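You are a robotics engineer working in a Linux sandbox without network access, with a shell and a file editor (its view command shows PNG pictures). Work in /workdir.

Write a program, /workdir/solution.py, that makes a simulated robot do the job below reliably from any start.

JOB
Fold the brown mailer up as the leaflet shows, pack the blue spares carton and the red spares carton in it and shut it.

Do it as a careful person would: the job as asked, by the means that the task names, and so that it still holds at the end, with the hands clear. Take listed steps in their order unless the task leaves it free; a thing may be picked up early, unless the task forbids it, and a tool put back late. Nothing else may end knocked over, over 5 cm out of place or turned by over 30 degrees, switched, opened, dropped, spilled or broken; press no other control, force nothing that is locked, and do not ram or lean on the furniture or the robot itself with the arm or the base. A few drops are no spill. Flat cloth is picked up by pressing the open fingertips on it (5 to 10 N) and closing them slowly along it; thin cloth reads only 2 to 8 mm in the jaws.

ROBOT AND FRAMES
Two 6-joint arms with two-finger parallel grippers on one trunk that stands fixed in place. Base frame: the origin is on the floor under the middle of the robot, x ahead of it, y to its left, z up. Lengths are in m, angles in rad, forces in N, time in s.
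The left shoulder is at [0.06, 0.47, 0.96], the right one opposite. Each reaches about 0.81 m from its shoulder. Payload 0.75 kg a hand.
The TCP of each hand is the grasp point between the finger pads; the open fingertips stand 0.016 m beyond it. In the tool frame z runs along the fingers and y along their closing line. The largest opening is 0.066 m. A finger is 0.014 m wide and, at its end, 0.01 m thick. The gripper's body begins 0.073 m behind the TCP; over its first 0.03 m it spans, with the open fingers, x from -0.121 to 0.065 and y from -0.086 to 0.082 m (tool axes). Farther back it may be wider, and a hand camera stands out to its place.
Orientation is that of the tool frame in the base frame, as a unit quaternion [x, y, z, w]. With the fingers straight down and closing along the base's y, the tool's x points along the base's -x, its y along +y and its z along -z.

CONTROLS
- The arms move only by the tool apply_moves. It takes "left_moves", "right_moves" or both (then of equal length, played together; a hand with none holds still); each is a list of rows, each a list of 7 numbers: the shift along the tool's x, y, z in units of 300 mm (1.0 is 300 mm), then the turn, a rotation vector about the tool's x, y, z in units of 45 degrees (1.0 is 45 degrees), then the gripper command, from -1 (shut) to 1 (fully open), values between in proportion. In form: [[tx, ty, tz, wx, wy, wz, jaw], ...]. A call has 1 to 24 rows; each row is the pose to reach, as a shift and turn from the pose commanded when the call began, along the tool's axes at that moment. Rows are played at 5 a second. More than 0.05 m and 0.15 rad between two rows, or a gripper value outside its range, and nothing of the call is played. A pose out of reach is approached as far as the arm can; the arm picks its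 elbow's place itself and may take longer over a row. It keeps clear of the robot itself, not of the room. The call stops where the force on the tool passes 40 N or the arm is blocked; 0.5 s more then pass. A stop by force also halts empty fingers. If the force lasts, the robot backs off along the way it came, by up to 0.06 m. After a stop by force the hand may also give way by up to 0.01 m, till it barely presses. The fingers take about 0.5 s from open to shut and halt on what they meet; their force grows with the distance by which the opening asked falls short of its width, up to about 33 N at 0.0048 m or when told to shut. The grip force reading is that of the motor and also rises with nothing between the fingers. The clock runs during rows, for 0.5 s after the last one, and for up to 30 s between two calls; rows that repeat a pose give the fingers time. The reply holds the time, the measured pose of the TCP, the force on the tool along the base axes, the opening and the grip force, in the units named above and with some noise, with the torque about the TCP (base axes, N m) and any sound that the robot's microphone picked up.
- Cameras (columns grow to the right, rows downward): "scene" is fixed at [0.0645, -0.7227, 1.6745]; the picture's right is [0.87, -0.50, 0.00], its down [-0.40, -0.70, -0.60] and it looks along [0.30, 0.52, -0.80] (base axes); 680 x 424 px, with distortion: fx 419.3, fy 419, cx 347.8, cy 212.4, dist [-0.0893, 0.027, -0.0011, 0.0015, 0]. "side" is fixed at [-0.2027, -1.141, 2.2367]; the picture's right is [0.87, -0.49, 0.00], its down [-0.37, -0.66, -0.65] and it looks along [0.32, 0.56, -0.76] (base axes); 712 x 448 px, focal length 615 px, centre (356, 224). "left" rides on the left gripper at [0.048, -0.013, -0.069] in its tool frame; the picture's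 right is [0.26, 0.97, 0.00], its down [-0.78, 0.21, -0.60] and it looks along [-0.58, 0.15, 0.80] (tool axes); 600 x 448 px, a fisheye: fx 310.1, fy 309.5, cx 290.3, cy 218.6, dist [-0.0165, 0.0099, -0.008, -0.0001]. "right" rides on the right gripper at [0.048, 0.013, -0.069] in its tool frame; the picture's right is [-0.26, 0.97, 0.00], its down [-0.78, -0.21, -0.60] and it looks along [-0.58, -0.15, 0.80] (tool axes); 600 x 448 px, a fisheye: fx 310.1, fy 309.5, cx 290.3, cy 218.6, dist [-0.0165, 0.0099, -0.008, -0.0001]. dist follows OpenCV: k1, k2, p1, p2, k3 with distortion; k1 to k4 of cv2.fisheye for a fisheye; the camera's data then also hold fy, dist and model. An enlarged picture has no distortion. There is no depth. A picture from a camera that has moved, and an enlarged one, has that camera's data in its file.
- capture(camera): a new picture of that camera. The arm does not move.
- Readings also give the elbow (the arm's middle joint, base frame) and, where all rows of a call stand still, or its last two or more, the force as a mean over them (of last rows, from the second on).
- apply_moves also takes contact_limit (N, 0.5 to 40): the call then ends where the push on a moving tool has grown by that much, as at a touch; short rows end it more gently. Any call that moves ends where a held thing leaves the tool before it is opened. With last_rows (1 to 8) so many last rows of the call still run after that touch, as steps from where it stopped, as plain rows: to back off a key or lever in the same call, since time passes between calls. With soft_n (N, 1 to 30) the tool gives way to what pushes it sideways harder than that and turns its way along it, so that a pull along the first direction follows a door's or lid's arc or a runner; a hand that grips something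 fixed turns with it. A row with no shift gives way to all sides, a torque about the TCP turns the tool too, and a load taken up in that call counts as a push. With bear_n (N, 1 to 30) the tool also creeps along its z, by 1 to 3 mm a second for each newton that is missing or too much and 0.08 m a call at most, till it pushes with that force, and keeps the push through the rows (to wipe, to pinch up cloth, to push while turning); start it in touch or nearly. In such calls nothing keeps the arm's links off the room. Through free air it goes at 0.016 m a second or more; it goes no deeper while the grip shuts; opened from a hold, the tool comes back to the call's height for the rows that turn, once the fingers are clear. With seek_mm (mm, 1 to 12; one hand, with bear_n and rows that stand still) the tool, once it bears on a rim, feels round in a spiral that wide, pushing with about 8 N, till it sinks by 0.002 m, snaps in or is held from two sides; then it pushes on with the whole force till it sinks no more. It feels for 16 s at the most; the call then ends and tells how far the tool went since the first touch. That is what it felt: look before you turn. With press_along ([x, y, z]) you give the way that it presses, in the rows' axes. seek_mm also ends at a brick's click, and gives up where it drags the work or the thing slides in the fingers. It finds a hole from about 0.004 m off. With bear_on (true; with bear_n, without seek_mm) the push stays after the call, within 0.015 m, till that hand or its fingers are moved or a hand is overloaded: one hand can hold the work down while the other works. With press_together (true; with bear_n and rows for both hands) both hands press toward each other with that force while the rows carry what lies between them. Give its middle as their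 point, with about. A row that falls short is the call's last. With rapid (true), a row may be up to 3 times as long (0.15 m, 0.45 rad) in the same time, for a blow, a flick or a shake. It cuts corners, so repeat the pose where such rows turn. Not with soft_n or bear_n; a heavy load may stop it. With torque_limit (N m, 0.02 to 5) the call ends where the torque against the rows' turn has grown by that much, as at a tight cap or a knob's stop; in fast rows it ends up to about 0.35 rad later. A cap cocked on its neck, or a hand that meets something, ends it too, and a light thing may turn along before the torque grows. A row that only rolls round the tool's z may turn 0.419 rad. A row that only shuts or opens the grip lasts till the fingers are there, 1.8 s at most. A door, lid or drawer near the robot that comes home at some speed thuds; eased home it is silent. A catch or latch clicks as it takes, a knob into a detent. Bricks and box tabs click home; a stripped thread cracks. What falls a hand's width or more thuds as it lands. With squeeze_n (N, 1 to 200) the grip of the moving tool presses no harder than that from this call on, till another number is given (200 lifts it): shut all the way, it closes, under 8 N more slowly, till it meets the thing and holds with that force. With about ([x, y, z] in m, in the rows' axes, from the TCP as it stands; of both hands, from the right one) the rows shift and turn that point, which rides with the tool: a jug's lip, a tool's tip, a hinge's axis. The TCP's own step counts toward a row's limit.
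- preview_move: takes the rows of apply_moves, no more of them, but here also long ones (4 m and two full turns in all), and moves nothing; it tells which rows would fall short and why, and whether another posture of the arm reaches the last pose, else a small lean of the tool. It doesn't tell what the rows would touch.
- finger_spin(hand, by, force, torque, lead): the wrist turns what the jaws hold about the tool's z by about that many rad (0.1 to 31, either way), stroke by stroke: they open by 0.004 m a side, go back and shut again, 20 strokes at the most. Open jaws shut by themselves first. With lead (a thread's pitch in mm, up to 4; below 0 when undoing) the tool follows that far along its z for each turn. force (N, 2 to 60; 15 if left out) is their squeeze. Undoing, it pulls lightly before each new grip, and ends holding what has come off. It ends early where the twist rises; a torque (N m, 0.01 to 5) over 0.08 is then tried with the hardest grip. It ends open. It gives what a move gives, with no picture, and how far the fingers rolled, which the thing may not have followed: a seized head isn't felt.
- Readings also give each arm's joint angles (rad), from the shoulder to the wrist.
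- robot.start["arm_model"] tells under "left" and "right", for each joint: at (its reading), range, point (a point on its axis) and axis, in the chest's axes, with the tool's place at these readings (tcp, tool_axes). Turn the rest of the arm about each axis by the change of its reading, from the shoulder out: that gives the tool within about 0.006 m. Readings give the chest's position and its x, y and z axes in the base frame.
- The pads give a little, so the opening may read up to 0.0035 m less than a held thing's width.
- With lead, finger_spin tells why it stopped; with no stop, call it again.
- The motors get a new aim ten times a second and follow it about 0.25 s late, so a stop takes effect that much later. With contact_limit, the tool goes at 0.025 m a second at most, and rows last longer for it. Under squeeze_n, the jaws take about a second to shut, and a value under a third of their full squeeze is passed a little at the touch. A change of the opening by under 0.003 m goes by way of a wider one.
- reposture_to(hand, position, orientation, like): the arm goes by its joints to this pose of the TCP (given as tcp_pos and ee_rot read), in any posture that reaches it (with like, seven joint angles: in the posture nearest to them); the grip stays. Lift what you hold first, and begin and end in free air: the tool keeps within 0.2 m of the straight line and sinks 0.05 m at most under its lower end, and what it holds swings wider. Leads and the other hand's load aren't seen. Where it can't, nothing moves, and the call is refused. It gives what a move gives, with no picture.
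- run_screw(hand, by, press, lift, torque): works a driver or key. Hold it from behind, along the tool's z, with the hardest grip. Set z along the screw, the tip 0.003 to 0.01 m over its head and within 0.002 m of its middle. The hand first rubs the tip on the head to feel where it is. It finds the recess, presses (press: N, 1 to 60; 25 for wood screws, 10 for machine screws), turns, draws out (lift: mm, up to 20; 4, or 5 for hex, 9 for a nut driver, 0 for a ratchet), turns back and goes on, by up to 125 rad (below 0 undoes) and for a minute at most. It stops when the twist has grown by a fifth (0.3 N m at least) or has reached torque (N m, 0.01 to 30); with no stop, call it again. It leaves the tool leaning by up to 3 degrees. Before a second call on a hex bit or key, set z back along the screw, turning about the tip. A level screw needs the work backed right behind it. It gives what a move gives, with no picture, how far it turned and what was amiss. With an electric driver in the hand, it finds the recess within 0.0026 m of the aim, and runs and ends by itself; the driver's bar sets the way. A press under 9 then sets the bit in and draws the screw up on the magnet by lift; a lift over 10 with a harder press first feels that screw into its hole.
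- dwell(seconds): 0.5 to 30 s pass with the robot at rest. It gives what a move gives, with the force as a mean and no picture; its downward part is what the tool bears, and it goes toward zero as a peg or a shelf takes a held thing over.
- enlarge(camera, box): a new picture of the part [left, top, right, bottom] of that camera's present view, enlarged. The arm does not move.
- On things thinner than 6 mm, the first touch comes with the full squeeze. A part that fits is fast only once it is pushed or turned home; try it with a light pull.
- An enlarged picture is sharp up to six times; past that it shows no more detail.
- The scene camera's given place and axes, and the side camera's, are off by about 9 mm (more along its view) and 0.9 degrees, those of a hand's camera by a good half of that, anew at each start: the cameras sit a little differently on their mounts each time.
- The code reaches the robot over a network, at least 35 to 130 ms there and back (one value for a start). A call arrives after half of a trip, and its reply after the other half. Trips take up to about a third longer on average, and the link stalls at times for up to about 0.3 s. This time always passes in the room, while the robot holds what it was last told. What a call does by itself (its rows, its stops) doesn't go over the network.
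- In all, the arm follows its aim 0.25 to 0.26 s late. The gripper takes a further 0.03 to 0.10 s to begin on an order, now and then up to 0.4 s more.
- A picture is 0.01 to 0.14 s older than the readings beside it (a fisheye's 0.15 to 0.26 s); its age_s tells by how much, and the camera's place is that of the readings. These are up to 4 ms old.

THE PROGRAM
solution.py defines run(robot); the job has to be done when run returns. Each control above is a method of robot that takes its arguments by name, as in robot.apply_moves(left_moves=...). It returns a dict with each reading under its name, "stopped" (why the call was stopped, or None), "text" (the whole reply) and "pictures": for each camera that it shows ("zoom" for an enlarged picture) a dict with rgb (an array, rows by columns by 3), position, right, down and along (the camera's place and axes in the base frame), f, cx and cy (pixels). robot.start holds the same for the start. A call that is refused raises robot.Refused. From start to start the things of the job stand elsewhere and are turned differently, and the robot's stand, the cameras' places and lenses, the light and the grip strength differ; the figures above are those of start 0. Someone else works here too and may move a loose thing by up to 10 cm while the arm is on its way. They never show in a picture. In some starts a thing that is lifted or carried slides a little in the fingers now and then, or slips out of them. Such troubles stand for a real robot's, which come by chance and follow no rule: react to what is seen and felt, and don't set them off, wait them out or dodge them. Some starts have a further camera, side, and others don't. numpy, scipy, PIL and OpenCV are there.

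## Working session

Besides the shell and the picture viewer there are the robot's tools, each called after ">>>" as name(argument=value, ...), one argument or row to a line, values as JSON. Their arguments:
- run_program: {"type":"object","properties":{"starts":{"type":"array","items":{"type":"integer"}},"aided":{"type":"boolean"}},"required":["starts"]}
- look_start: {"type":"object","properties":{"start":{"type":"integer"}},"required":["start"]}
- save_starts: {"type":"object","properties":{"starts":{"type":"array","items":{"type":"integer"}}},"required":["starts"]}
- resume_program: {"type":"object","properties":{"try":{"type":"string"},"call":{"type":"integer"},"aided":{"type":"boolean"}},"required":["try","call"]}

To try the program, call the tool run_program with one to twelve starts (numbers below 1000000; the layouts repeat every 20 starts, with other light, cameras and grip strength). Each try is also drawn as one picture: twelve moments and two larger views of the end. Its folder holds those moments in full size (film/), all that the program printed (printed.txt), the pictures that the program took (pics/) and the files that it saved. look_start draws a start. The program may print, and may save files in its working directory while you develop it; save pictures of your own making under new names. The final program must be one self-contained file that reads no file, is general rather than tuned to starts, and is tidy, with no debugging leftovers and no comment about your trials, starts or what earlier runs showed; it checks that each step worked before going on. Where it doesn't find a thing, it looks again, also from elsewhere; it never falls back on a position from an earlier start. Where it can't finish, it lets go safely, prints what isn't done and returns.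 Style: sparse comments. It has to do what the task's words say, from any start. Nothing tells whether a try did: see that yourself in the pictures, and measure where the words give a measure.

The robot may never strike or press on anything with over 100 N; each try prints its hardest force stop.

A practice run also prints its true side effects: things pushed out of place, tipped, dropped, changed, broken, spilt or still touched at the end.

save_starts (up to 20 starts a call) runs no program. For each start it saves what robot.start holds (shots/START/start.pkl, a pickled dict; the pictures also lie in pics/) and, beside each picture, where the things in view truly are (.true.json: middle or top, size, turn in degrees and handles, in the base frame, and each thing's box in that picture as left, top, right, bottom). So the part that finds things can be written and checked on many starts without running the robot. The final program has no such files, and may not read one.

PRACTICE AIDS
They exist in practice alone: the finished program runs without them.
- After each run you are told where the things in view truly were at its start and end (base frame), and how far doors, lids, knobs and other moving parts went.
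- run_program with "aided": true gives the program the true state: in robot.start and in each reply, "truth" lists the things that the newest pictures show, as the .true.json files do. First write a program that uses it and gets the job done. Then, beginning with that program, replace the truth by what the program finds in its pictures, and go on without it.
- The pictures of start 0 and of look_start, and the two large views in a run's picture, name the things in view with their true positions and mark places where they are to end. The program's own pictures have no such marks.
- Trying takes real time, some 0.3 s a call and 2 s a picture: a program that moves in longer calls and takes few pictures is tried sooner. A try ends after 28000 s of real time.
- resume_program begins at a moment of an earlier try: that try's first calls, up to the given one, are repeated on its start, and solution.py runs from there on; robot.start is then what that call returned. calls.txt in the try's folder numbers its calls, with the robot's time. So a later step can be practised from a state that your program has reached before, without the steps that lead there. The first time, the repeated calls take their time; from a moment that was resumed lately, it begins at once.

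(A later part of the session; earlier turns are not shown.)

```bash
cd /workdir && cat src/a_base.py src/b_arm.py
```

```text
"""Fold the mailer as its leaflet shows, pack the two spares cartons and shut it.

Places on the mailer are (u, v, z) in mm: u from the middle of its base toward the lid,
v to the left, z up from the table. Angles of creases are in degrees, 0 when flat.
"""
from collections import namedtuple

import cv2
import numpy as np
from scipy.ndimage import map_coordinates
from scipy.optimize import least_squares
from scipy.spatial.transform import Rotation

LEFT, RIGHT = 1, -1
SIDES = (LEFT, RIGHT)
NAME = {LEFT: 'left', RIGHT: 'right'}
OPEN, SHUT = 1.0, -1.0


class Failed(Exception):
    """A step that could not be done."""


# ---------------------------------------------------------------- geometry

def unit(v):
    v = np.asarray(v, float)
    return v / np.linalg.norm(v, axis=-1, keepdims=True)


def turn(vector):
    return cv2.Rodrigues(np.asarray(vector, float))[0]


def turn_of(R):
    return Rotation.from_matrix(R).as_rotvec()


def pose(R=None, p=(0, 0, 0)):
    T = np.eye(4)
    if R is not None:
        T[:3, :3] = R
    T[:3, 3] = p
    return T


def inverse(T):
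    return pose(T[:3, :3].T, -T[:3, :3].T @ T[:3, 3])


def carry(T, points):
    return np.asarray(points, float) @ T[:3, :3].T + T[:3, 3]


def nudge(six):
    return pose(turn(six[3:]), six[:3])


def between(A, B):
    """The shift and turn from pose A to pose B, in A's axes."""
    D = inverse(A) @ B
    return np.r_[D[:3, 3], turn_of(D[:3, :3])]


def flat_pose(x, y, yaw, z):
    return pose(turn([0, 0, yaw]), [x, y, z])


def wrap(angle):
    return (angle + np.pi) % (2 * np.pi) - np.pi


def sind(degrees):
    return np.sin(np.radians(degrees))


def cosd(degrees):
    return np.cos(np.radians(degrees))


def stance(facing, ahead=0.0, left=0.0):
    """Tool axes for fingers that point down, but `ahead` degrees toward +x and `left` toward +y.

    The hand's camera looks toward the compass angle `facing`; the jaws close across that.
    """
    upright = turn([0, 0, np.radians(facing)]) @ np.diag([-1.0, 1.0, -1.0])
    return turn(np.radians([left, -ahead, 0])) @ upright


# ---------------------------------------------------------------- the arms

JOINTS = [0, 1, 3, 4, 5, 6]
TO_TIP = pose(p=(0, 0, 0.016))
# A joint at rest lies off its command by a sag and by friction, both growing with the weight it bears.
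SAG = np.radians([0, 0.149, 0.147, 0.77, 0.3, 0])
FRICTION = np.radians([0.27, 0.12, 0.10, 0.21, 0.12, 0.38])
LOAD_FRICTION = np.radians([0, 0.084, 0.095, 0, 0, 0])
STRAIGHTEST = 0.55
STIFFNESS = np.array([55, 220, 240, 55, 120, 40])

# Where the fingertips are to go, the jaw command (None keeps it), mm a row, and the force to exert there.
# With no step the arm goes by its joints.
Waypoint = namedtuple('Waypoint', 'tip jaw step push', defaults=(None, None, 30, (0, 0, 0)))


class Arm:
    """One arm: its kinematics, what has been learnt of its errors, and what it was last told."""

    def __init__(self, start, side):
        self.side, self.name = side, NAME[side]
        model = start['arm_model'][self.name]
        chest = np.array(start['chest position'])
        self.at = np.array(model['at'])[JOINTS]
        self.limits = np.array(model['range'])[JOINTS]
        self.points = np.array(model['point'])[JOINTS] + chest
        self.axes = unit(np.array(model['axis'])[JOINTS])
        axes = Rotation.from_matrix(np.array(model['tool_axes']).T).as_matrix()
        self.tool = pose(axes, np.array(model['tcp']) + chest)
        self.shoulder = self.points[1]
        self.offsets = np.zeros(6)
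        self.mount = np.zeros(6)
        self.read(start)
        self.jaw = float(np.clip(self.width / 0.033 - 1, -1, 1))
        self.rebase()

    def chain(self, q):
        """The tool's pose, and a point on each joint's axis with that axis."""
        R, t, points, axes = np.eye(3), np.zeros(3), [], []
        for point, axis, angle in zip(self.points, self.axes, q - self.at):
            points.append(R @ point + t)
            axes.append(R @ axis)
            Q = turn(axis * angle)
            t, R = t + R @ (point - Q @ point), R @ Q
        return pose(R, t) @ self.tool, np.array(points), np.array(axes)

    def forward(self, q):
        return self.chain(q)[0]

    def load(self, q):
        """The torque that the arm's own weight puts on each joint."""
        T, points, axes = self.chain(q)
        masses = [(2, (points[1] + points[2]) / 2, 0.8), (3, (points[2] + points[4]) / 2, 0.85),
                  (6, carry(T, [-0.01, 0, -0.11]), 0.9)]
        return sum(-9.8 * mass * np.cross(axes, middle - points)[:, 2] * (np.arange(6) < count)
                   for count, middle, mass in masses)

    def solve(self, tip, q):
        """Joint readings near q that put the fingertips at this pose, and how far they miss.

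        The tool leans a little off rather than the elbow straightening or the forearm rolling far.
        """
        q = np.array(q, float)
        for _ in range(60):
            T, points, axes = self.chain(q + self.offsets)
            T = T @ TO_TIP
            error = np.r_[tip[:3, 3] - T[:3, 3], 0.04 * turn_of(tip[:3, :3] @ T[:3, :3].T)]
            ease = np.diag([0, 0, 0.05 * (q[2] < STRAIGHTEST), 0.003, 0, 0])
            J = np.vstack([np.hstack([np.cross(axes, T[:3, 3] - points), 0.04 * axes]).T, ease])
            step = np.linalg.solve(J.T @ J + 2e-6 * np.eye(6), J.T @ np.r_[error, ease @ ([0, 0, STRAIGHTEST, 0, 0, 0] - q)])
            step *= min(1.0, 0.3 / (np.abs(step).max() + 1e-12))
            q = np.clip(q + step, self.limits[:, 0] + 0.03, self.limits[:, 1] - 0.03)
            if np.abs(step).max() < 1e-4:
                break
        return q, np.linalg.norm(error * np.repeat([1, 0.3], 3))

    def posture(self, tip):
        """Joint readings for this pose with the elbow up and the forearm least rolled, or None."""
        heading = np.arctan2(*(tip[:2, 3] - self.shoulder[:2])[::-1])
        found = [self.solve(tip, [heading, 0.6, 1.2, 0, 1.1, roll]) for roll in (-2.1, 0, 2.1)] + [self.solve(tip, self.q)]
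        found = [q for q, miss in found if miss < 0.002 and abs(q[3]) < 2.3 and q[4] > 0]
        return min(found, key=lambda q: abs(q[3]) + 0.1 * abs(q[5]), default=None)

    def read(self, reply):
        key = self.name + '_'
        self.joints = np.array(reply[key + 'joint angles'])[JOINTS]
        self.reading = pose(Rotation.from_quat(reply[key + 'ee_rot']).as_matrix(), reply[key + 'tcp_pos'])
        self.width = reply[key + 'width']
        self.force = np.array(reply[key + 'ft_force'])

    def corrected(self, reading, joints):
        return self.forward(joints + self.offsets) @ inverse(self.forward(joints)) @ reading

    @property
    def tip(self):
        return self.corrected(self.reading, self.joints) @ TO_TIP

    def rebase(self):
        self.sent, self.aim, self.q = self.reading, self.tip, self.joints
        self.lead, self.push, self.astray = np.zeros(6), np.zeros(3), True

    def command(self, q):
        """The pose to ask for, so that the soft joints come to rest at q while exerting self.push."""
        T, points, axes = self.chain(q)
        load = self.load(q)
        effort = np.cross(axes, (T @ TO_TIP)[:3, 3] - points) @ self.push
        friction = FRICTION + LOAD_FRICTION * np.abs(load)
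        self.lead = np.clip(self.lead + 4 * (q - self.q) / friction, -1, 1)
        self.q = q
        return self.forward(q - SAG * load + friction * self.lead + effort / STIFFNESS)

    def swing(self, tip):
        start, goal = self.q, self.posture(tip)
        if goal is None:
            self.rebase()
            raise Failed('a pose is out of reach of the %s arm' % self.name)
        path = [self.forward(q) for q in np.linspace(start, goal, 7)]
        longest = max(max(np.linalg.norm(between(A, B).reshape(2, 3), axis=1) / [0.036, 0.12])
                      for A, B in zip(path, path[1:]))
        self.aim, self.push = tip, np.zeros(3)
        return [(self.command(q), self.jaw) for q in np.linspace(start, goal, int(6 * longest) + 2)[1:]]

    def rows(self, way):
        """Cuts a list of waypoints into rows of (command, jaw)."""
        rows = []
        for goal, jaw, step, push in way:
            self.jaw = self.jaw if jaw is None else jaw
            if step is None:
                rows += self.swing(goal)
                continue
            start, six = self.aim, between(self.aim, self.aim if goal is None else goal)
            pushed, more = self.push, np.array(push) - self.push
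            count = int(np.ceil(max(np.linalg.norm(six[:3]) * 1000 / step, np.linalg.norm(six[3:]) / 0.11,
                                    np.linalg.norm(more * [1, 1, 0.4]) / 2, 1) - 1e-6))
            for k in range(1, count + 1):
                self.aim, self.push = start @ nudge(six * k / count), pushed + more * k / count
                q, miss = self.solve(self.aim, self.q)
                if miss > 0.002:
                    self.rebase()
                    raise Failed('a pose is out of reach of the %s arm' % self.name)
                rows.append((self.command(q), self.jaw))
        short = []
        for (A, _), (B, jaw) in zip([(self.sent, None)] + rows, rows):
            six = between(A, B)
            count = int(max(np.linalg.norm(six.reshape(2, 3), axis=1) / [0.048, 0.143])) + 1
            short += [(A @ nudge(six * k / count), jaw) for k in range(1, count + 1)]
        return short


class Hands:
    """Moves the two arms by the true places of their fingertips."""

    def __init__(self, robot):
        self.robot = robot
        self.arm = {side: Arm(robot.start, side) for side in SIDES}
        self.clicks = 0

    def take(self, reply):
        self.reply = reply
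        for arm in self.arm.values():
            arm.read(reply)

    def play(self, rows, **options):
        """Plays rows for one or both arms; False if the call was cut short."""
        length = max(len(r) for r in rows.values())
        for first in range(0, length, 24):
            moves, last = {}, {}
            for side, path in rows.items():
                arm = self.arm[side]
                part = [path[min(k, len(path) - 1)] for k in range(first, min(length, first + 24))]
                moves[arm.name + '_moves'] = [
                    [*(between(arm.sent, T) / np.repeat([0.3, np.pi / 4], 3)).tolist(), float(jaw)] for T, jaw in part]
                last[side] = part[-1][0]
            self.take(self.robot.apply_moves(**moves, **options))
            if self.reply['stopped'] or any('out of reach' in key for key in self.reply):
                for side in SIDES:
                    if side in rows or NAME[side] + ' hand' in self.reply['text']:
                        self.arm[side].rebase()
                return False
            for side in rows:
                self.arm[side].sent = last[side]
        return True

    def move(self, ways, **options):
        return self.play({side: self.arm[side].rows(way) for side, way in ways.items()}, **options)

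    def jump(self, side, tip, like=None):
        """Goes through free air by the joints, which also settles what pose the arm was last told."""
        arm = self.arm[side]
        q, miss = arm.solve(tip, arm.q if like is None else like)
        if miss > 0.002:
            raise Failed('a pose is out of reach of the %s arm' % arm.name)
        arm.push = np.zeros(3)
        T = arm.command(q)
        self.take(self.robot.reposture_to(hand=arm.name, position=T[:3, 3].tolist(),
                                          orientation=Rotation.from_matrix(T[:3, :3]).as_quat().tolist(),
                                          like=np.insert(q, 2, 0).tolist()))
        arm.sent, arm.aim, arm.astray = T, tip, False
        if self.reply['stopped']:
            arm.rebase()
            raise Failed('the %s arm was stopped on its way' % arm.name)
```

```bash
cd /workdir && cat src/c_model.py src/d_sight.py src/e_job.py
```

```text
# ---------------------------------------------------------------- the mailer's shape

CARD = 0.003


def mirrored(half):
    return half + [(u, -v) for u, v in half[::-1] if v]


def cut_panels():
    """Each panel's name, parent, direction from its crease, the crease's place, and outline."""
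    ear = [(55, 90), (106.5, 90), (106, 111.5), (91, 137.5), (59.5, 137.5), (55, 133)]
    notch = [(-98.5, 0), (-99.9, 5.2), (-103.7, 9.1), (-109, 10.5)]
    tuck = [(209.4, 78.2), (240, 78.2), (248, 76.7), (255, 72.2), (259.5, 65.7), (261, 57.8)]
    panels = [
        ('base', None, None, 0, mirrored([(-51.5, 93.3), (51.5, 93.3)])),
        ('front', 'base', (-1, 0), 51.5, mirrored(notch + [(-109, 90.5), (-51.5, 90.5)])),
        ('back', 'base', (1, 0), 51.5, mirrored([(51.5, 90.5), (109.6, 90.5)])),
        ('lid', 'back', (1, 0), 109.6, mirrored([(109.6, 83), (209.4, 83)])),
        ('tuck', 'lid', (1, 0), 209.4, mirrored(tuck))]
    for side in SIDES:
        for name, parent, crease, outline in [
                ('front ear', 'front', 90, [(-u, v) for u, v in ear]),
                ('back ear', 'back', 90, ear),
                ('outer', 'base', 93.3, [(-53, 93.3), (53, 93.3), (53, 151.1), (-53, 151.1)]),
                ('top', ('outer', side), 151.1, [(-48.5, 151.1), (48.5, 151.1), (48.2, 158), (-48.2, 158)]),
                ('inner', ('top', side), 158, [(-48.2, 158), (48.2, 158), (45.5, 214), (9.5, 214), (7.5, 217.6),
                                               (-7.5, 217.6), (-9.5, 214), (-45.5, 214)]),
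                ('wing', 'lid', 82, [(113, 82), (202.8, 82), (186, 131.5), (155, 131.5), (137, 120.5),
                                     (123.5, 108), (116, 96.6)])]:
            panels.append(((name, side), parent, (0, side), crease, [(u, v * side) for u, v in outline]))
    return panels


class Pattern:
    """The flat pattern as a map of panels, with points along every panel's edges and inside it."""

    def __init__(self):
        self.panels = cut_panels()
        self.names = [panel[0] for panel in self.panels]
        self.map = np.full((1200, 1200), -1, np.int16)
        for k, panel in enumerate(self.panels):
            cv2.fillPoly(self.map, [np.round(np.array(panel[4]) * 2 + 600).astype(np.int32)], k)
        points, normals, owners = [], [], []
        for k, panel in enumerate(self.panels):
            corners = np.array(panel[4], float)
            sense = np.sign(cv2.contourArea(corners.astype(np.float32), True))
            for a, b in zip(corners, np.roll(corners, -1, 0)):
                length = np.linalg.norm(b - a)
                for s in np.linspace(2, length - 2, int(length / 4) + 1) if length > 7 else []:
                    points.append([*(a + (b - a) * s / length) / 1000, 0])
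                    normals.append(np.array([b[1] - a[1], a[0] - b[0], 0]) * sense / length)
                    owners.append(k)
        self.points, self.normals, self.owners = np.array(points), np.array(normals), np.array(owners)
        self.cut = self.panel_at(self.points + self.normals * 0.0012) < 0

    def panel_at(self, points):
        index = np.clip(np.round(points[..., :2] * 2000 + 600), 0, 1199).astype(int)
        return self.map[index[..., 1], index[..., 0]]

    def fold(self, base, angles):
        """The poses of all panels, for the base's pose on the table and the creases' angles."""
        poses = {None: base @ pose(p=(0, 0, CARD / 2))}
        for name, parent, way, crease, _ in self.panels:
            poses[name] = poses[parent]
            if angles.get(name):
                R = turn(np.array([way[1], -way[0], 0]) * np.radians(angles[name]))
                pivot = np.array([*way, 0]) * crease / 1000
                poses[name] = poses[parent] @ pose(R, pivot - R @ pivot)
        return np.array([poses[name] for name in self.names])

    def first_hit(self, poses, eye, points):
        """For rays from the eye through the points: the panel met first, and at what share of the way."""
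        R, t = poses[:, :3, :3], poses[:, :3, 3]
        origin = np.einsum('kji,kj->ki', R, eye - t)
        rays = (points - eye) @ R
        share = -origin[:, None, 2] / np.where(np.abs(rays[..., 2]) < 1e-9, 1e-9, rays[..., 2])
        own = self.panel_at(origin[:, None] + rays * share[..., None]) == np.arange(len(poses))[:, None]
        share = np.where(own & (share > 0), share, np.inf)
        return np.where(np.isfinite(share.min(0)), share.argmin(0), -1), share.min(0)

    def edge_places(self, poses, index, faces):
        T = poses[self.owners[index]]
        return np.einsum('nij,nj->ni', T[:, :3, :3], self.points[index] + faces[:, None] * [0, 0, CARD / 2]) + T[:, :3, 3]

    def visible_edges(self, poses, eye, focal):
        """The edge points where brown card ends in the picture: index, face seen, place, way out, way along."""
        index = np.arange(len(self.points))
        R = poses[self.owners, :3, :3]
        out, up = np.einsum('nij,nj->ni', R, self.normals), R[:, :, 2]
        ray = eye - self.edge_places(poses, index, np.zeros(len(index)))
        distance = np.linalg.norm(ray, axis=1)
        facing = (ray * up).sum(1) / distance
        faces = np.sign(facing)
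        P = self.edge_places(poses, index, faces)
        cut_seen = self.cut & ((ray * out).sum(1) / distance * CARD * focal / distance > 1.2)
        inside = self.first_hit(poses, eye, P - out * 0.002)[1]
        behind, outside = self.first_hit(poses, eye, P + out * 0.004)
        free = (np.minimum(inside, outside) > 1 - 0.002 / distance) & (np.abs(facing) > 0.15)
        use = free & (cut_seen | (behind < 0))
        return index[use], faces[use], P[use], out[use], np.cross(up, out)[use]


PATTERN = Pattern()


# ---------------------------------------------------------------- pictures

class Sight:
    """A picture with its camera's pose and the colour measures used on it."""

    def __init__(self, picture):
        self.lens = picture
        self.focal = picture['f']
        axes = Rotation.from_matrix(np.column_stack([picture[k] for k in ('right', 'down', 'along')])).as_matrix()
        self.pose = self.given = pose(axes, picture['position'])
        rgb = cv2.GaussianBlur(picture['rgb'].astype(np.float32), (0, 0), 0.7)
        low, high = rgb.min(2), rgb.max(2)
        pale = (high - low < 0.22 * high) & (high > 70) & (high < 250)
        if pale.sum() > 500:
            white = np.median(rgb[pale & (low >= np.median(low[pale]))], 0)
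            rgb *= white.mean() / white
        self.rgb = rgb
        self.light = rgb.mean(2)
        self.brown = rgb[..., 0] - rgb[..., 2]
        dark = ((self.light < 0.36 * np.percentile(self.light, 90)) & (self.brown < 18)).astype(np.uint8)
        self.blocked = cv2.dilate(cv2.morphologyEx(dark, cv2.MORPH_OPEN, np.ones((9, 9))), np.ones((9, 9)))

    def pixels(self, points, camera=None):
        q = carry(inverse(self.pose if camera is None else camera), points)
        lens = self.lens
        depth = np.maximum(q[..., 2], 1e-6)
        x, y = q[..., 0] / depth, q[..., 1] / depth
        if lens.get('model') == 'fisheye':
            r = np.hypot(q[..., 0], q[..., 1]) + 1e-12
            t = np.minimum(np.arctan2(r, q[..., 2]), 1.4)
            bent = t * np.polyval([*lens['dist'][::-1], 1], t * t)
            x, y = q[..., 0] * bent / r, q[..., 1] * bent / r
        elif lens.get('dist') is not None:
            k1, k2, p1, p2, k3 = lens['dist']
            r2 = np.minimum(x * x + y * y, 2.0)
            gain = np.polyval([k3, k2, k1, 1], r2)
            x, y = x * gain + 2 * p1 * x * y + p2 * (r2 + 2 * x * x), y * gain + p1 * (r2 + 2 * y * y) + 2 * p2 * x * y
        return np.stack([lens['f'] * x + lens['cx'], lens.get('fy', lens['f']) * y + lens['cy']], -1)

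    @staticmethod
    def at(image, pixels, beyond=np.nan):
        return map_coordinates(image, [pixels[..., 1], pixels[..., 0]], order=1, cval=beyond, output=np.float32)

    def kinds(self):
        """Masks of what looks like card and what looks like the bare table."""
        red, green, blue = np.moveaxis(self.rgb, 2, 0)
        tint = self.brown / (self.light + 10)
        card = (tint > 0.2) & (tint < 0.85) & (red - green < 0.62 * self.brown) & (red > green)
        table = (self.rgb.max(2) - self.rgb.min(2) < 0.14 * self.light) & (self.light > 0.45 * np.percentile(self.light, 90))
        return card.astype(np.float32), table.astype(np.float32)

    def edges(self, poses, reach, camera=None):
        """Seeks the card's edges within `reach` pixels of where they should be."""
        camera = self.pose if camera is None else camera
        index, faces, P, out, along = PATTERN.visible_edges(poses, camera[:3, 3], self.focal)
        spot = self.pixels(P, camera)
        keep = self.at(self.blocked, spot, 1) < 0.01
        index, faces, P, out, along, spot = (a[keep] for a in (index, faces, P, out, along, spot))
        along = unit(self.pixels(P + along * 0.0005, camera) - spot + 1e-9)
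        normal = along[:, ::-1] * [-1, 1]
        normal *= np.sign((normal * (self.pixels(P + out * 0.0005, camera) - spot)).sum(1))[:, None]
        steps = np.arange(-reach - 1.5, reach + 1.6, 0.5)
        line = spot[:, None] + normal[:, None] * steps[:, None]
        profile = sum(self.at(self.brown, line + along[:, None] * k) for k in (-1, 0, 1)) / 3
        fall = (profile[:, :-6] - profile[:, 6:]) / (np.abs(profile[:, :-6]) + 25)
        slope = profile[:, 1:-5] - profile[:, 5:-1]
        clear = self.at(self.blocked, line[:, 3:-3], 1) < 0.01
        slope, fall = np.nan_to_num(slope) * clear, np.nan_to_num(fall) * clear
        best = np.clip((slope * (1 - 0.4 * (steps[3:-3] / reach) ** 2)).argmax(1), 1, slope.shape[1] - 2)
        n = np.arange(len(best))
        a, b, c = slope[n, best - 1], slope[n, best], slope[n, best + 1]
        shift = steps[best + 3] + 0.5 * np.clip(0.5 * (a - c) / np.minimum(a - 2 * b + c, -1e-6), -1, 1)
        return dict(index=index, faces=faces, found=spot + normal * shift[:, None], normal=normal,
                    shift=shift, clear=fall[n, best] > 0.22)

    def misfit(self, edges, poses, camera=None):
        spots = self.pixels(PATTERN.edge_places(poses, edges['index'], edges['faces']), camera)
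        return ((spots - edges['found']) * edges['normal']).sum(1)[edges['clear']]


def refine(sights, build, spread, reaches):
    """Fits parameters, each 0 +- its spread, to the card's edges; build gives the panels' and cameras' poses."""
    x, spread = np.zeros(len(spread)), np.asarray(spread, float)
    for reach in reaches:
        poses, cameras = build(x * spread)
        edges = [s.edges(poses, reach, c) for s, c in zip(sights, cameras)]

        def misfit(y):
            poses, cameras = build(y * spread)
            return np.concatenate([s.misfit(e, poses, c) for s, e, c in zip(sights, edges, cameras)])

        r = misfit(x)
        J = np.column_stack([(misfit(x + d * 0.01) - r) * 100 for d in np.eye(len(x))])
        step = np.zeros(len(x))
        for scale in np.geomspace(reach / 2, max(0.6, reach / 8), 5):
            weight = 0.5 / (1 + ((r + J @ step) / scale) ** 2) / max(1.0, reach / 6)
            information = J.T @ (J * weight[:, None]) + np.eye(len(x))
            step = -np.linalg.solve(information, J.T @ (weight * r) + x)
        x = x + step
    return x * spread, information / np.outer(spread, spread)


def agreement(sight, poses, camera=None):
    """How many of the edge points that should show lie on an edge, and how many should show."""
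    edges = sight.edges(poses, 3, camera)
    return int((edges['clear'] & (np.abs(edges['shift']) < 1.5)).sum()), len(edges['index'])


def seek_blank(sight, table, yaws):
    """The flat blank's rough (x, y, yaw) as this picture alone has it."""
    cell = 0.004
    xs, ys = np.arange(-0.15, 1.05, cell), np.arange(-0.7, 0.8, cell)
    grid = np.stack([*np.meshgrid(xs, ys), np.full((len(ys), len(xs)), table)], -1)
    card, bare = (sight.at(mask, sight.pixels(grid), 0) for mask in sight.kinds())
    span = np.arange(-75, 76) * cell
    patch = np.stack([*np.meshgrid(span, span), np.zeros((151, 151))], -1)
    best = (-np.inf, None)
    for yaw in yaws:
        inside = (PATTERN.panel_at(patch @ turn([0, 0, yaw])) >= 0).astype(np.float32)
        ring = cv2.dilate(inside, np.ones((11, 11))) - inside
        score = (cv2.matchTemplate(card, 0.5 * inside - 0.3 * ring, cv2.TM_CCORR)
                 + cv2.matchTemplate(bare, ring - inside, cv2.TM_CCORR))
        _, top, _, (i, j) = cv2.minMaxLoc(score)
        if top > best[0]:
            best = (top, np.array([xs[i + 75], ys[j + 75], yaw]))
    return best[1]


def camera_over_blank(sight, place, table):
    """The camera's pose in the flat blank's frame and how sure that is, or None."""
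    base = flat_pose(*place, table)
    poses = PATTERN.fold(base, {})
    six, information = refine([sight], lambda six: (poses, [sight.pose @ nudge(six)]),
                              [0.02] * 3 + [0.08] * 3, (24, 20, 16, 12, 8, 5, 3, 3))
    camera = sight.pose @ nudge(six)
    good, count = agreement(sight, poses, camera)
    if good < 110 or good < 0.55 * count:
        return None
    return inverse(base) @ camera, information


# ---------------------------------------------------------------- finding the mailer, and the arms' own errors

MIDDLE = 55
TABLE_GUESS = 0.74


class Bench(Hands):
    """Knows where the mailer is and keeps the arms calibrated against it."""

    def __init__(self, robot):
        super().__init__(robot)
        self.table = TABLE_GUESS
        self.place = None
        self.angles = {}
        self.views = []
        self.places = []

    @property
    def base(self):
        return flat_pose(*self.place, self.table)

    def at(self, u, v, z, R, jaw=None, step=30, push=(0, 0, 0)):
        """A waypoint given on the mailer."""
        return Waypoint(self.base @ pose(R, np.array([u, v, z]) / 1000), jaw, step, self.base[:3, :3] @ push)

    def where(self, side):
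        """The fingertips' (u, v, z)."""
        return (inverse(self.base) @ self.arm[side].tip)[:3, 3] * 1000

    def rise(self, side, mm, jaw=None, step=30):
        """A waypoint straight above the hand's present aim."""
        return Waypoint(pose(p=(0, 0, mm / 1000)) @ self.arm[side].aim, jaw, step)

    def capture(self, camera):
        return Sight(self.robot.capture(camera=camera)['pictures'][camera])

    def see(self, side):
        arm = self.arm[side]
        sight = self.capture(arm.name)
        sight.pose = arm.corrected(sight.given, arm.joints) @ nudge(arm.mount)
        return sight

    def stand_by(self, side, middle, height, facing=0, ahead=0, left=0, out=0.16):
        """A reachable pose on the hand's own side of a place on the table, its camera turned that way."""
        arm = self.arm[side]
        spot = np.array([np.clip(middle[0] - 0.08, 0.26, 0.36), middle[1] + side * out])
        away = spot - arm.shoulder[:2]
        spot = arm.shoulder[:2] + unit(away) * np.clip(np.linalg.norm(away), 0.3, 0.53)
        heading = np.degrees(np.arctan2(*(middle - spot)[::-1]))
        R = turn([0, 0, np.radians(heading)]) @ stance(facing, ahead, left * side)
        return pose(R, [*spot, self.table + height])

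    def find_blank(self):
        sights = [Sight(picture) for picture in self.robot.start['pictures'].values()]
        for side in SIDES:
            self.jump(side, self.stand_by(side, np.array([0.42, 0.05]), 0.27, out=0.2))
        for y in (0.05, 0.25, -0.15, None):
            for sight in sorted(sights, key=lambda s: s.lens.get('model') == 'fisheye'):
                place = seek_blank(sight, self.table, np.radians(np.arange(0, 360, 6)))
                if camera_over_blank(sight, place, self.table):
                    self.place = place
                    return
            if y is not None:
                self.move({s: [Waypoint(self.stand_by(s, np.array([0.42, y]), 0.27, out=0.2), OPEN)] for s in SIDES})
                sights = [self.see(side) for side in SIDES] + [self.capture('scene')]
        raise Failed('the flat mailer was not found')

    def note_view(self, side):
        """Takes a picture of the flat blank for the calibration."""
        arm, sight = self.arm[side], self.see(side)
        for yaws in (self.place[2] + np.radians([-8, -4, 0, 4, 8]), np.radians(np.arange(0, 360, 6))):
            place = seek_blank(sight, self.table, yaws)
            found = camera_over_blank(sight, place, self.table)
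            if found:
                cover = np.linalg.inv(found[1]) * 4 + np.diag([0.0005] * 3 + [0.002] * 3) ** 2
                self.views.append(dict(side=side, joints=arm.joints, given=sight.given, seen=found[0],
                                       weight=np.linalg.inv(np.linalg.cholesky(cover)), epoch=len(self.places) - 1))
                return

    def adjust(self):
        """Fits joint offsets, camera mounts, the table's height and the blank's places to all views."""
        def unpack(x):
            for side, part in zip(SIDES, (x[:12], x[12:24])):
                self.arm[side].offsets, self.arm[side].mount = part[:6], part[6:]
            self.table = TABLE_GUESS + x[24]
            self.places = list(x[25:].reshape(-1, 3))

        def errors():
            for view in self.views:
                arm = self.arm[view['side']]
                camera = arm.corrected(view['given'], view['joints']) @ nudge(arm.mount)
                yield view['weight'] @ between(flat_pose(*self.places[view['epoch']], self.table) @ view['seen'], camera)

        def misfit(x):
            unpack(x)
            robust = [e / (1 + e @ e / 50) ** 0.4 for e in errors()]
            return np.concatenate(robust + [(x - prior) / spread])

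        spread = np.r_[([0.015, 0.015, 0.02, 0.04, 0.04, 0.04] + [0.004] * 3 + [0.007] * 3) * 2, 0.003,
                       [0.3] * (3 * len(self.places))]
        prior = np.r_[np.zeros(25), np.ravel(self.places)]
        start = np.r_[np.ravel([[self.arm[s].offsets, self.arm[s].mount] for s in SIDES]),
                      self.table - TABLE_GUESS, np.ravel(self.places)]
        unpack(least_squares(misfit, start, x_scale=np.minimum(spread, 0.03), max_nfev=25).x)
        self.place = self.places[-1].copy()
        for arm in self.arm.values():
            arm.aim = arm.forward(arm.q + arm.offsets) @ TO_TIP
        return [np.linalg.norm(e) for e in errors()]

    def survey(self, looks):
        """Looks at the flat blank with both hands from several poses; False if the views disagree."""
        self.places.append(self.place.copy())
        first = len(self.views)
        middle = carry(self.base, [MIDDLE / 1000, 0, 0])[:2]
        for look in looks:
            self.move({side: [Waypoint(self.stand_by(side, middle, *look), OPEN), Waypoint()] for side in SIDES})
            for side in SIDES:
                self.note_view(side)
        errors = self.adjust()
        good = [view for view, e in zip(self.views, errors) if e < 10]
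        counts = [sum(view['side'] == side and view['epoch'] == len(self.places) - 1 for view in good) for side in SIDES]
        self.views = good if min(counts) >= 0.7 * len(looks) else self.views[:first]
        return len(self.views) > first

    def calibrate(self):
        looks = [(0.24, 0, -10, 0), (0.16, 45, 0, -15), (0.10, 20, 20, 20), (0.17, -40, 5, 25),
                 (0.11, -25, -22, -5), (0.08, -45, 15, -25), (0.12, 40, -15, 15)]
        for _ in range(3):
            if self.survey(looks):
                return
            sight = self.capture('scene')
            place = seek_blank(sight, self.table, np.radians(np.arange(0, 360, 6)))
            if camera_over_blank(sight, place, self.table):
                self.place = place
        raise Failed('the hand cameras could not be calibrated on the flat mailer')
```

```bash
cd /workdir && cat src/f_fold.py
```

```text
# ---------------------------------------------------------------- folding

U, V, Z = np.eye(3)
TAPER = 15
LID_PLACE = np.array([0.355, 0.135, np.radians(20)])
WORK_PLACE = np.array([0.37, 0.06, 0.0])


def links(hinge, out, lengths, angles, up=Z):
    """The end of a row of panels that lie along `out` when flat, and the last one's angle."""
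    total = np.cumsum(angles)
    return hinge + np.dot(lengths, np.outer(cosd(total), out) + np.outer(sind(total), up)), total[-1]


def lid_links(angles, reach=209.5):
    lengths = np.diff(np.minimum([0, 58.1, 157.9, 209.5], reach))
    return links(np.array([51.5, 0, 1.5]), U, lengths, np.where(lengths > 0, angles, 0))


def side_links(side, angles, u=0.0, reach=120.7):
    lengths = np.diff(np.minimum([0, 57.8, 64.7, 120.7], reach))
    return links(np.array([u, side * 93.3, 1.5]), side * V, lengths, np.where(lengths > 0, angles, 0))


class Folder(Bench):
    """The strokes that fold the mailer."""

    def __init__(self, robot):
        super().__init__(robot)
        self.way_out = {side: [] for side in SIDES}

    def angle(self, *names):
        return np.array([self.angles.get(name, 0.0) for name in names]).squeeze()

    def home(self, side):
        """From here a hand sees the whole mailer and can turn above it."""
        arm = self.arm[side]
        spot = carry(self.base, [-0.02, side * 0.2, 0.175])
        spot[0] = max(spot[0], 0.3)
        return Waypoint(pose(self.base[:3, :3] @ stance(-90 * side), spot), OPEN, None)

    def way_in(self, side, *way):
        """These waypoints, the first reached by the joints; they are kept to leave by."""
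        self.way_out[side] = [point._replace(jaw=None, push=(0, 0, 0), step=25) for point in way[::-1]]
        return [way[0]._replace(step=None), *way[1:]]

    def leave(self, side):
        way, self.way_out[side] = self.way_out[side], []
        return [Waypoint(), *way, self.home(side), Waypoint(), Waypoint()]

    def go_home(self, *sides):
        self.move({side: self.leave(side) for side in sides})
        for side in sides:
            if self.arm[side].astray:
                self.jump(side, self.home(side).tip)

    def press(self, side, u, v, R, force, jaw=SHUT):
        """The way to press the fingertips on flat card."""
        z = 4 + np.abs(R[2, :2]) @ [7, 9]
        way = self.way_in(side, self.at(u - 110 * R[0, 2], v - 110 * R[1, 2] + 30 * side, 130, R, jaw), self.at(u, v, z + 12, R, step=25))
        return way + [self.at(u, v, z, R, step=4), self.at(u, v, z, R, push=(0, 0, -force))]

    def hold_side(self, side, force=15):
        return self.press(side, 0, side * 184, stance(90 * side, 0, -14 * side), force)

    def touch(self, point, normal, R, push, width=0, step=30):
        """A fingertip's leading corner at a point of the card whose outward normal is given.

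        With a width the jaws stand that far open, and its sign picks the finger along the tool's y.
        """
        x, y = np.tanh(6 * normal @ R)[:2]
        across = 4.5 * y - width / 2 - 4.5 * np.sign(width) if width else 9 * y
        return self.at(*(point + R @ [7 * x, across, 0]), R, abs(width) / 33 - 1, step, push)

    def behind(self, edge, angle, out, overlap, R, across=0.0, along=0.0, gap=0.0, width=0):
        """A fingertip `overlap` mm past a flap's edge, against its outside, with forces across and along it.

        While the flap is flatter than the finger's face, its edge lies on that face. A width above 0
        uses the outer finger's pad, one below 0 the inner finger's back.
        """
        face = max(angle, np.degrees(np.arctan2(-R[2, 2], -R[:, 2] @ out)) + TAPER * (width <= 0))
        way = lambda a: cosd(a) * out + sind(a) * Z
        point = edge + 1.5 * way(angle - 90) - overlap * way(face) + gap * out
        push = across * way(angle + 90) - along * way(angle)
        return self.touch(point, way(face - 90), R, push, width * np.sign(out @ R[:, 1]))

    def bite(self, side, edge, angle, out, R, most, width=0):
        """Sets a finger down just outside a flap's edge, on the table if that is low; gives how far it reaches under it."""
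        overlap = min(edge[2] - 1.5 - 10 * abs(R[:, 2] @ out) - 7 * abs(R[2, 0]), most)
        start = self.behind(edge, angle, out, overlap, R, gap=7, width=width)
        above = [start._replace(tip=pose(p=(0, 0, z / 1000)) @ start.tip) for z in (max(110 - edge[2], 50), overlap + 11)]
        down = [start._replace(push=(0, 0, -2.0))] * (2 if overlap < 5 else 0)
        self.move({side: self.way_in(side, above[0]) + [above[1], start._replace(step=4)] + down})
        return overlap

    def stroke(self, side, way, back):
        """Plays a stroke whose first waypoint makes the touch, then eases back and keeps the way out."""
        down = self.arm[side].push
        touch = way[0]._replace(push=way[0].push + down)
        self.move({side: [way[0]._replace(step=3, push=down), touch, touch]})
        self.trace(side, 'touch')
        self.move({side: [*way, way[-1]]})
        self.trace(side, 'stroke', True)
        self.move({side: back})
        self.way_out[side] = [self.rise(side, max(50, 130 - self.where(side)[2]))]

    def drag(self, goal):
        """Slides the mailer toward a place with a hand on each side wall."""
        self.move({side: self.hold_side(side, 6) for side in SIDES})
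        grips = {side: inverse(self.base) @ self.arm[side].aim for side in SIDES}
        start, change = self.place, np.r_[(goal - self.place)[:2], wrap(goal[2] - self.place[2])]
        count = int(np.linalg.norm(change * [1, 1, 0.2]) / 0.012) + 2
        ways = {}
        for side in SIDES:
            tips = [flat_pose(*(start + change * k / count), self.table) @ grips[side] for k in range(count + 1)]
            ways[side] = [Waypoint(B, push=2.5 * unit((B - A)[:3, 3] + 1e-9) - 6 * Z) for A, B in zip(tips, tips[1:])]
        self.move(ways)
        self.place = start + change
        self.move({side: [self.rise(side, 0), self.rise(side, 12, step=4), self.rise(side, 135)] for side in SIDES})
        self.way_out = {side: [] for side in SIDES}
        self.go_home(*SIDES)

    def lift_lid(self):
        """Lifts the tuck's edge, so that the back wall keeps an angle."""
        rest = self.angle('back', 'lid', 'tuck')
        edge = lambda more: lid_links(rest + [more, np.interp(more, [0, 12, 30], [0, 13, 20]), min(more / 3, 5)])
        lean = lambda angle: stance(-90, np.interp(angle, [40, 85], [1.5, -15]), np.interp(angle, [40, 85], [0, -12]))
        overlap = self.bite(LEFT, edge(0)[0] + 40 * V, edge(0)[1], U, lean(edge(0)[1]), 15)

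        def point(more, force, gap=0):
            spot, angle = edge(more)
            along = np.interp(angle, [25, 75], [4 if overlap < 5 else 2.5, 1])
            return self.behind(spot + 40 * V, angle, U, overlap, lean(angle), 1.2 * force * min(more / 10, 1), force * along, gap)

        mores = np.r_[0, 0.5, 2:12:2, 12:58 - rest[0]:3]
        low = max(0.6 * (rest[0] + mores[-1]) - 12 - rest[0], 4)
        self.stroke(LEFT, [point(more, 1) for more in mores],
                    [point(more, 0.4) for more in np.arange(mores[-2], low, -6)] + [point(low, 0, 22)._replace(step=8)])

    def fold_back(self, most, wait=0):
        """Pushes the back wall over past upright, sliding down the lid to the wall itself."""
        rest = self.angle('back', 'lid', 'tuck')

        def point(angle, force, gap=0.0):
            overlap = np.interp(angle, [65, 85, 125], [32, 45, 161])
            R = stance(0, -np.interp(angle, [20, 50, 115, 160], [0, 20, 20, 0]), -np.interp(angle, [20, 50], [12, 8]))
            angles = np.r_[angle, rest[1:] + force * np.interp(overlap, [32, 150], [10, 0]) * np.array([1, 0.2])]
            across = force * np.interp(angle, [125, 155], [140, 360]) / (209.5 - overlap)
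            if angle < 66:
                return self.behind(*lid_links(angles), U, overlap, R, across, force * np.interp(angle, [20, 50], [1.5, 0.4]), gap)
            return self.behind(*lid_links(angles, 209.5 - overlap), U, 0, R, across)

        first = point(rest[0], 0, 14)
        self.move({LEFT: self.way_in(LEFT, first._replace(tip=pose(p=(0, 0, 0.08)) @ first.tip)) + [first]})
        self.move({LEFT: [point(rest[0], 0)] + [point(a, 1) for a in np.r_[rest[0] + 8:most:5, [most] * (2 + 5 * wait)]]})
        self.trace(LEFT, 'fold back', True)
        self.move({LEFT: [point(a, 0.5 * (a > 95)) for a in np.arange(most - 6, 62, -7)]})
        self.way_out[LEFT] = [self.rise(LEFT, 60)]

    def lift_front(self):
        rest, R = float(self.angle('front')), stance(-90, -1.5, 0)
        edge = lambda angle: links(np.array([-51.5, -43, 1.5]), -U, [57.5], [angle])
        overlap = self.bite(RIGHT, *edge(rest), -U, R, 10)

        def point(angle, force, gap=0):
            along = np.interp(angle, [20, 65], [6, 2.5])
            return self.behind(*edge(angle), -U, overlap, R, 2.4 * force * min((angle - rest) / 15, 1), force * along, gap)

        self.stroke(RIGHT, [point(angle, 1) for angle in np.r_[rest, rest + 3:72:5]],
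                    [point(angle, 0.4) for angle in (60, 50, 40)] + [point(30, 0, 10)])

    def fold_front(self, most, wait=0):
        """Pushes the lifted front wall over past upright with a pad."""
        rest = float(self.angle('front'))
        edge = lambda angle: links(np.array([-51.5, -66, 1.5]), -U, [57.5], [angle])
        lean = lambda angle: stance(-90, np.interp(angle, [60, 140], [4, 12]), 14)
        width = lambda angle: np.interp(angle, [30, 90], [66, 26])
        overlap = self.bite(RIGHT, *edge(rest), -U, lean(rest), 14, width(rest))

        def point(angle, force, gap=0):
            across = min((angle - rest) / 15, 1) * np.interp(angle, [125, 145], [175, 230]) / (57.5 - overlap * (angle > 90))
            along = np.interp(angle, [25, 75], [4, 0])
            return self.behind(*edge(angle), -U, overlap, lean(angle), force * across, force * along, gap, width(angle))

        low = 0.6 * most - 14
        self.stroke(RIGHT, [point(angle, 1) for angle in np.r_[rest, rest + 3:most:5, most]] + [point(most, 1)] * (5 * wait),
                    [point(angle, 0.5 * (angle > low + 20)) for angle in np.arange(most - 6, low, -8)] + [point(low, 0, 10)])

    def lift_side(self, side):
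        """Lifts a side wall's edge, so that a finger can get behind it."""
        rest, R = self.angle(('outer', side), ('top', side), ('inner', side)), stance(180, 0, 1.5 * side)
        edge = lambda more: side_links(side, rest + [more, np.interp(more, [0, 12, 30], [0, 10, 16]), np.interp(more, [0, 12, 30], [0, 9, 13])], -22)
        overlap = self.bite(side, *edge(0), side * V, R, 15)

        def point(more, force, gap=0):
            spot, angle = edge(more)
            along = np.interp(angle, [25, 75], [4 if overlap < 5 else 2.5, 1])
            return self.behind(spot, angle, side * V, overlap, R, force * min(more / 10, 1), force * along, gap)

        mores = np.r_[0, 1, 3:12:3, 12:48 - rest[0]:4]
        self.stroke(side, [point(more, 1) for more in mores],
                    [point(more, 0.4) for more in mores[-3:4:-2]] + [point(mores[5], 0, 18)._replace(step=8)])

    def from_side(self, side, first):
        """Brings a nearly level finger in from beside the mailer."""
        shifted = lambda v, z: first._replace(tip=pose(p=self.base[:3, :3] @ [0, side * v, z]) @ first.tip)
        self.move({side: self.way_in(side, shifted(0.05, 0.1), shifted(0.04, 0.01)) + [first._replace(step=12)]})

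    def fold_ear(self, wall, side, most, wait=0):
        """Pushes an ear round past square; the wall gives way a little, first forward and then back."""
        end = 1 if wall == 'back' else -1
        stands, rest = self.angle(wall, (wall + ' ear', side))

        def point(angle, force, gap=0.0):
            tilt = np.interp(angle, [0, 25, 50, 100, 130], [stands, min(stands + 10, 92), min(stands + 10, 92), 72, 68])
            up, out = end * cosd(tilt) * U + sind(tilt) * Z, end * sind(tilt) * U - cosd(tilt) * Z
            way = lambda a: side * cosd(a) * V - sind(a) * out
            spot = np.array([end * 51.5, side * 90, 1.5]) + 26 * up + 31 * way(angle) + (1.5 + gap) * way(angle - 90)
            R = stance(-side * (86 + 4 * end), end * np.interp(angle, [80, 140], [0, 6]), -54 * side)
            return self.touch(spot, way(angle - 90), R, force * (1.5 * way(angle + 90) + 0.5 * (angle > 55) * unit(out + Z)))

        self.from_side(side, point(rest, 0, 12))
        way = [point(rest, 0)._replace(step=4)] + [point(a, 1) for a in np.r_[rest + 4:most:8, most]]
        for k in range(0, len(way), 12):
            self.move({side: way[k:k + 12]})
            self.trace(side, 'ear', True)
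        self.move({side: [way[-1]] * (1 + 5 * wait)})
        self.move({side: [point(a, 0.5 * (a > 110)) for a in np.arange(most - 10, 80, -10)] + [point(85, 0, 20)]})
        self.way_out[side] = [self.rise(side, 110)._replace(tip=pose(p=self.base[:3, :3] @ [0, side * 0.04, 0.1]) @ self.arm[side].aim)]

    def right_wall(self, wall, side):
        """Pushes a wall that leans out upright again."""
        end, R = 1 if wall == 'back' else -1, stance(-85 * side, 0, -58 * side)

        def point(angle, force, gap=0.0):
            way = lambda a: end * cosd(a) * U + sind(a) * Z
            spot = np.array([end * 51.5, side * 82, 1.5]) + 34 * way(angle) + (4 + gap) * way(angle - 90)
            return self.touch(spot, way(angle - 90), R, force * way(angle + 90))

        stands = float(self.angle(wall))
        self.from_side(side, point(stands, 0, 12))
        self.move({side: [point(a, 1.0)._replace(step=4) for a in (stands, 96, 96, 96)]})
        self.trace(side, 'right', True)
        self.move({side: [point(80, 0)._replace(step=3), point(75, 0, 8)]})

    def hold_base(self, side, force=15):
        return self.press(side, -8, side * 31, stance(180, 8, -24 * side), force)

    def roll_side(self, side):
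        """Pushes a lifted side wall up and its inner wall over, till the jaws straddle it."""
        rest, out, u = self.angle(('outer', side), ('top', side), ('inner', side)), side * V, -14
        lean = lambda outer: stance(180, np.interp(outer, [50, 90], [4, 10]), -side * np.interp(outer, [50, 90], [6, 17]))
        overlap = self.bite(side, *side_links(side, rest, u), out, lean(rest[0]), 24, -42)
        way = []
        for outer in np.r_[rest[0]:91:6, 91]:
            bent = min((outer - rest[0]) / 12, 1)
            edge, angle = side_links(side, [outer, *(rest[1:] + bent * np.array([14, 11]))], u)
            way.append(self.behind(edge, angle, out, np.interp(angle, [60, 90], [overlap, 24]), lean(outer), bent,
                                   np.interp(angle, [25, 75], [2.5, 0.3]), width=-42))
        self.move({side: [way[0]._replace(step=3)] + way[1:]})
        self.trace(side, 'outer up', True)
        way = [self.behind(*side_links(side, [91, top, np.interp(top, [15, 90], [11, 15])], u, 64.7 + 33), out, 0, lean(90), 2.2, width=-42)
               for top in np.r_[rest[1] + 24:70:10, 70]]
        self.move({side: way + [way[-1]]})
        self.trace(side, 'over', True)

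    def pinch_side(self, side):
        """Goes down astride the side wall and pinches its tab home."""
        u = -14
        for z, lean, width in ((58, 16, 42), (48, 12, 42), (38, 8, 39), (28, 4, 34), (19, 0, 28), (16, 0, 20), (16, 0, 14), (16, 0, 7)):
            R = stance(180, 10, -lean * side)
            point = self.at(u, side * (95 - max(width, 10) / 2), z - sind(lean) * width / 2, R, width / 33 - 1, 6, -3 * Z)
            self.move({side: [point, point]})
            self.trace(side, 'pinch', True)
        self.move({side: [point._replace(jaw=0.0, push=(0, 0, 0))] * 3 + [self.rise(side, 70, step=15)]})
        self.way_out[side] = [self.rise(side, 50)]
```

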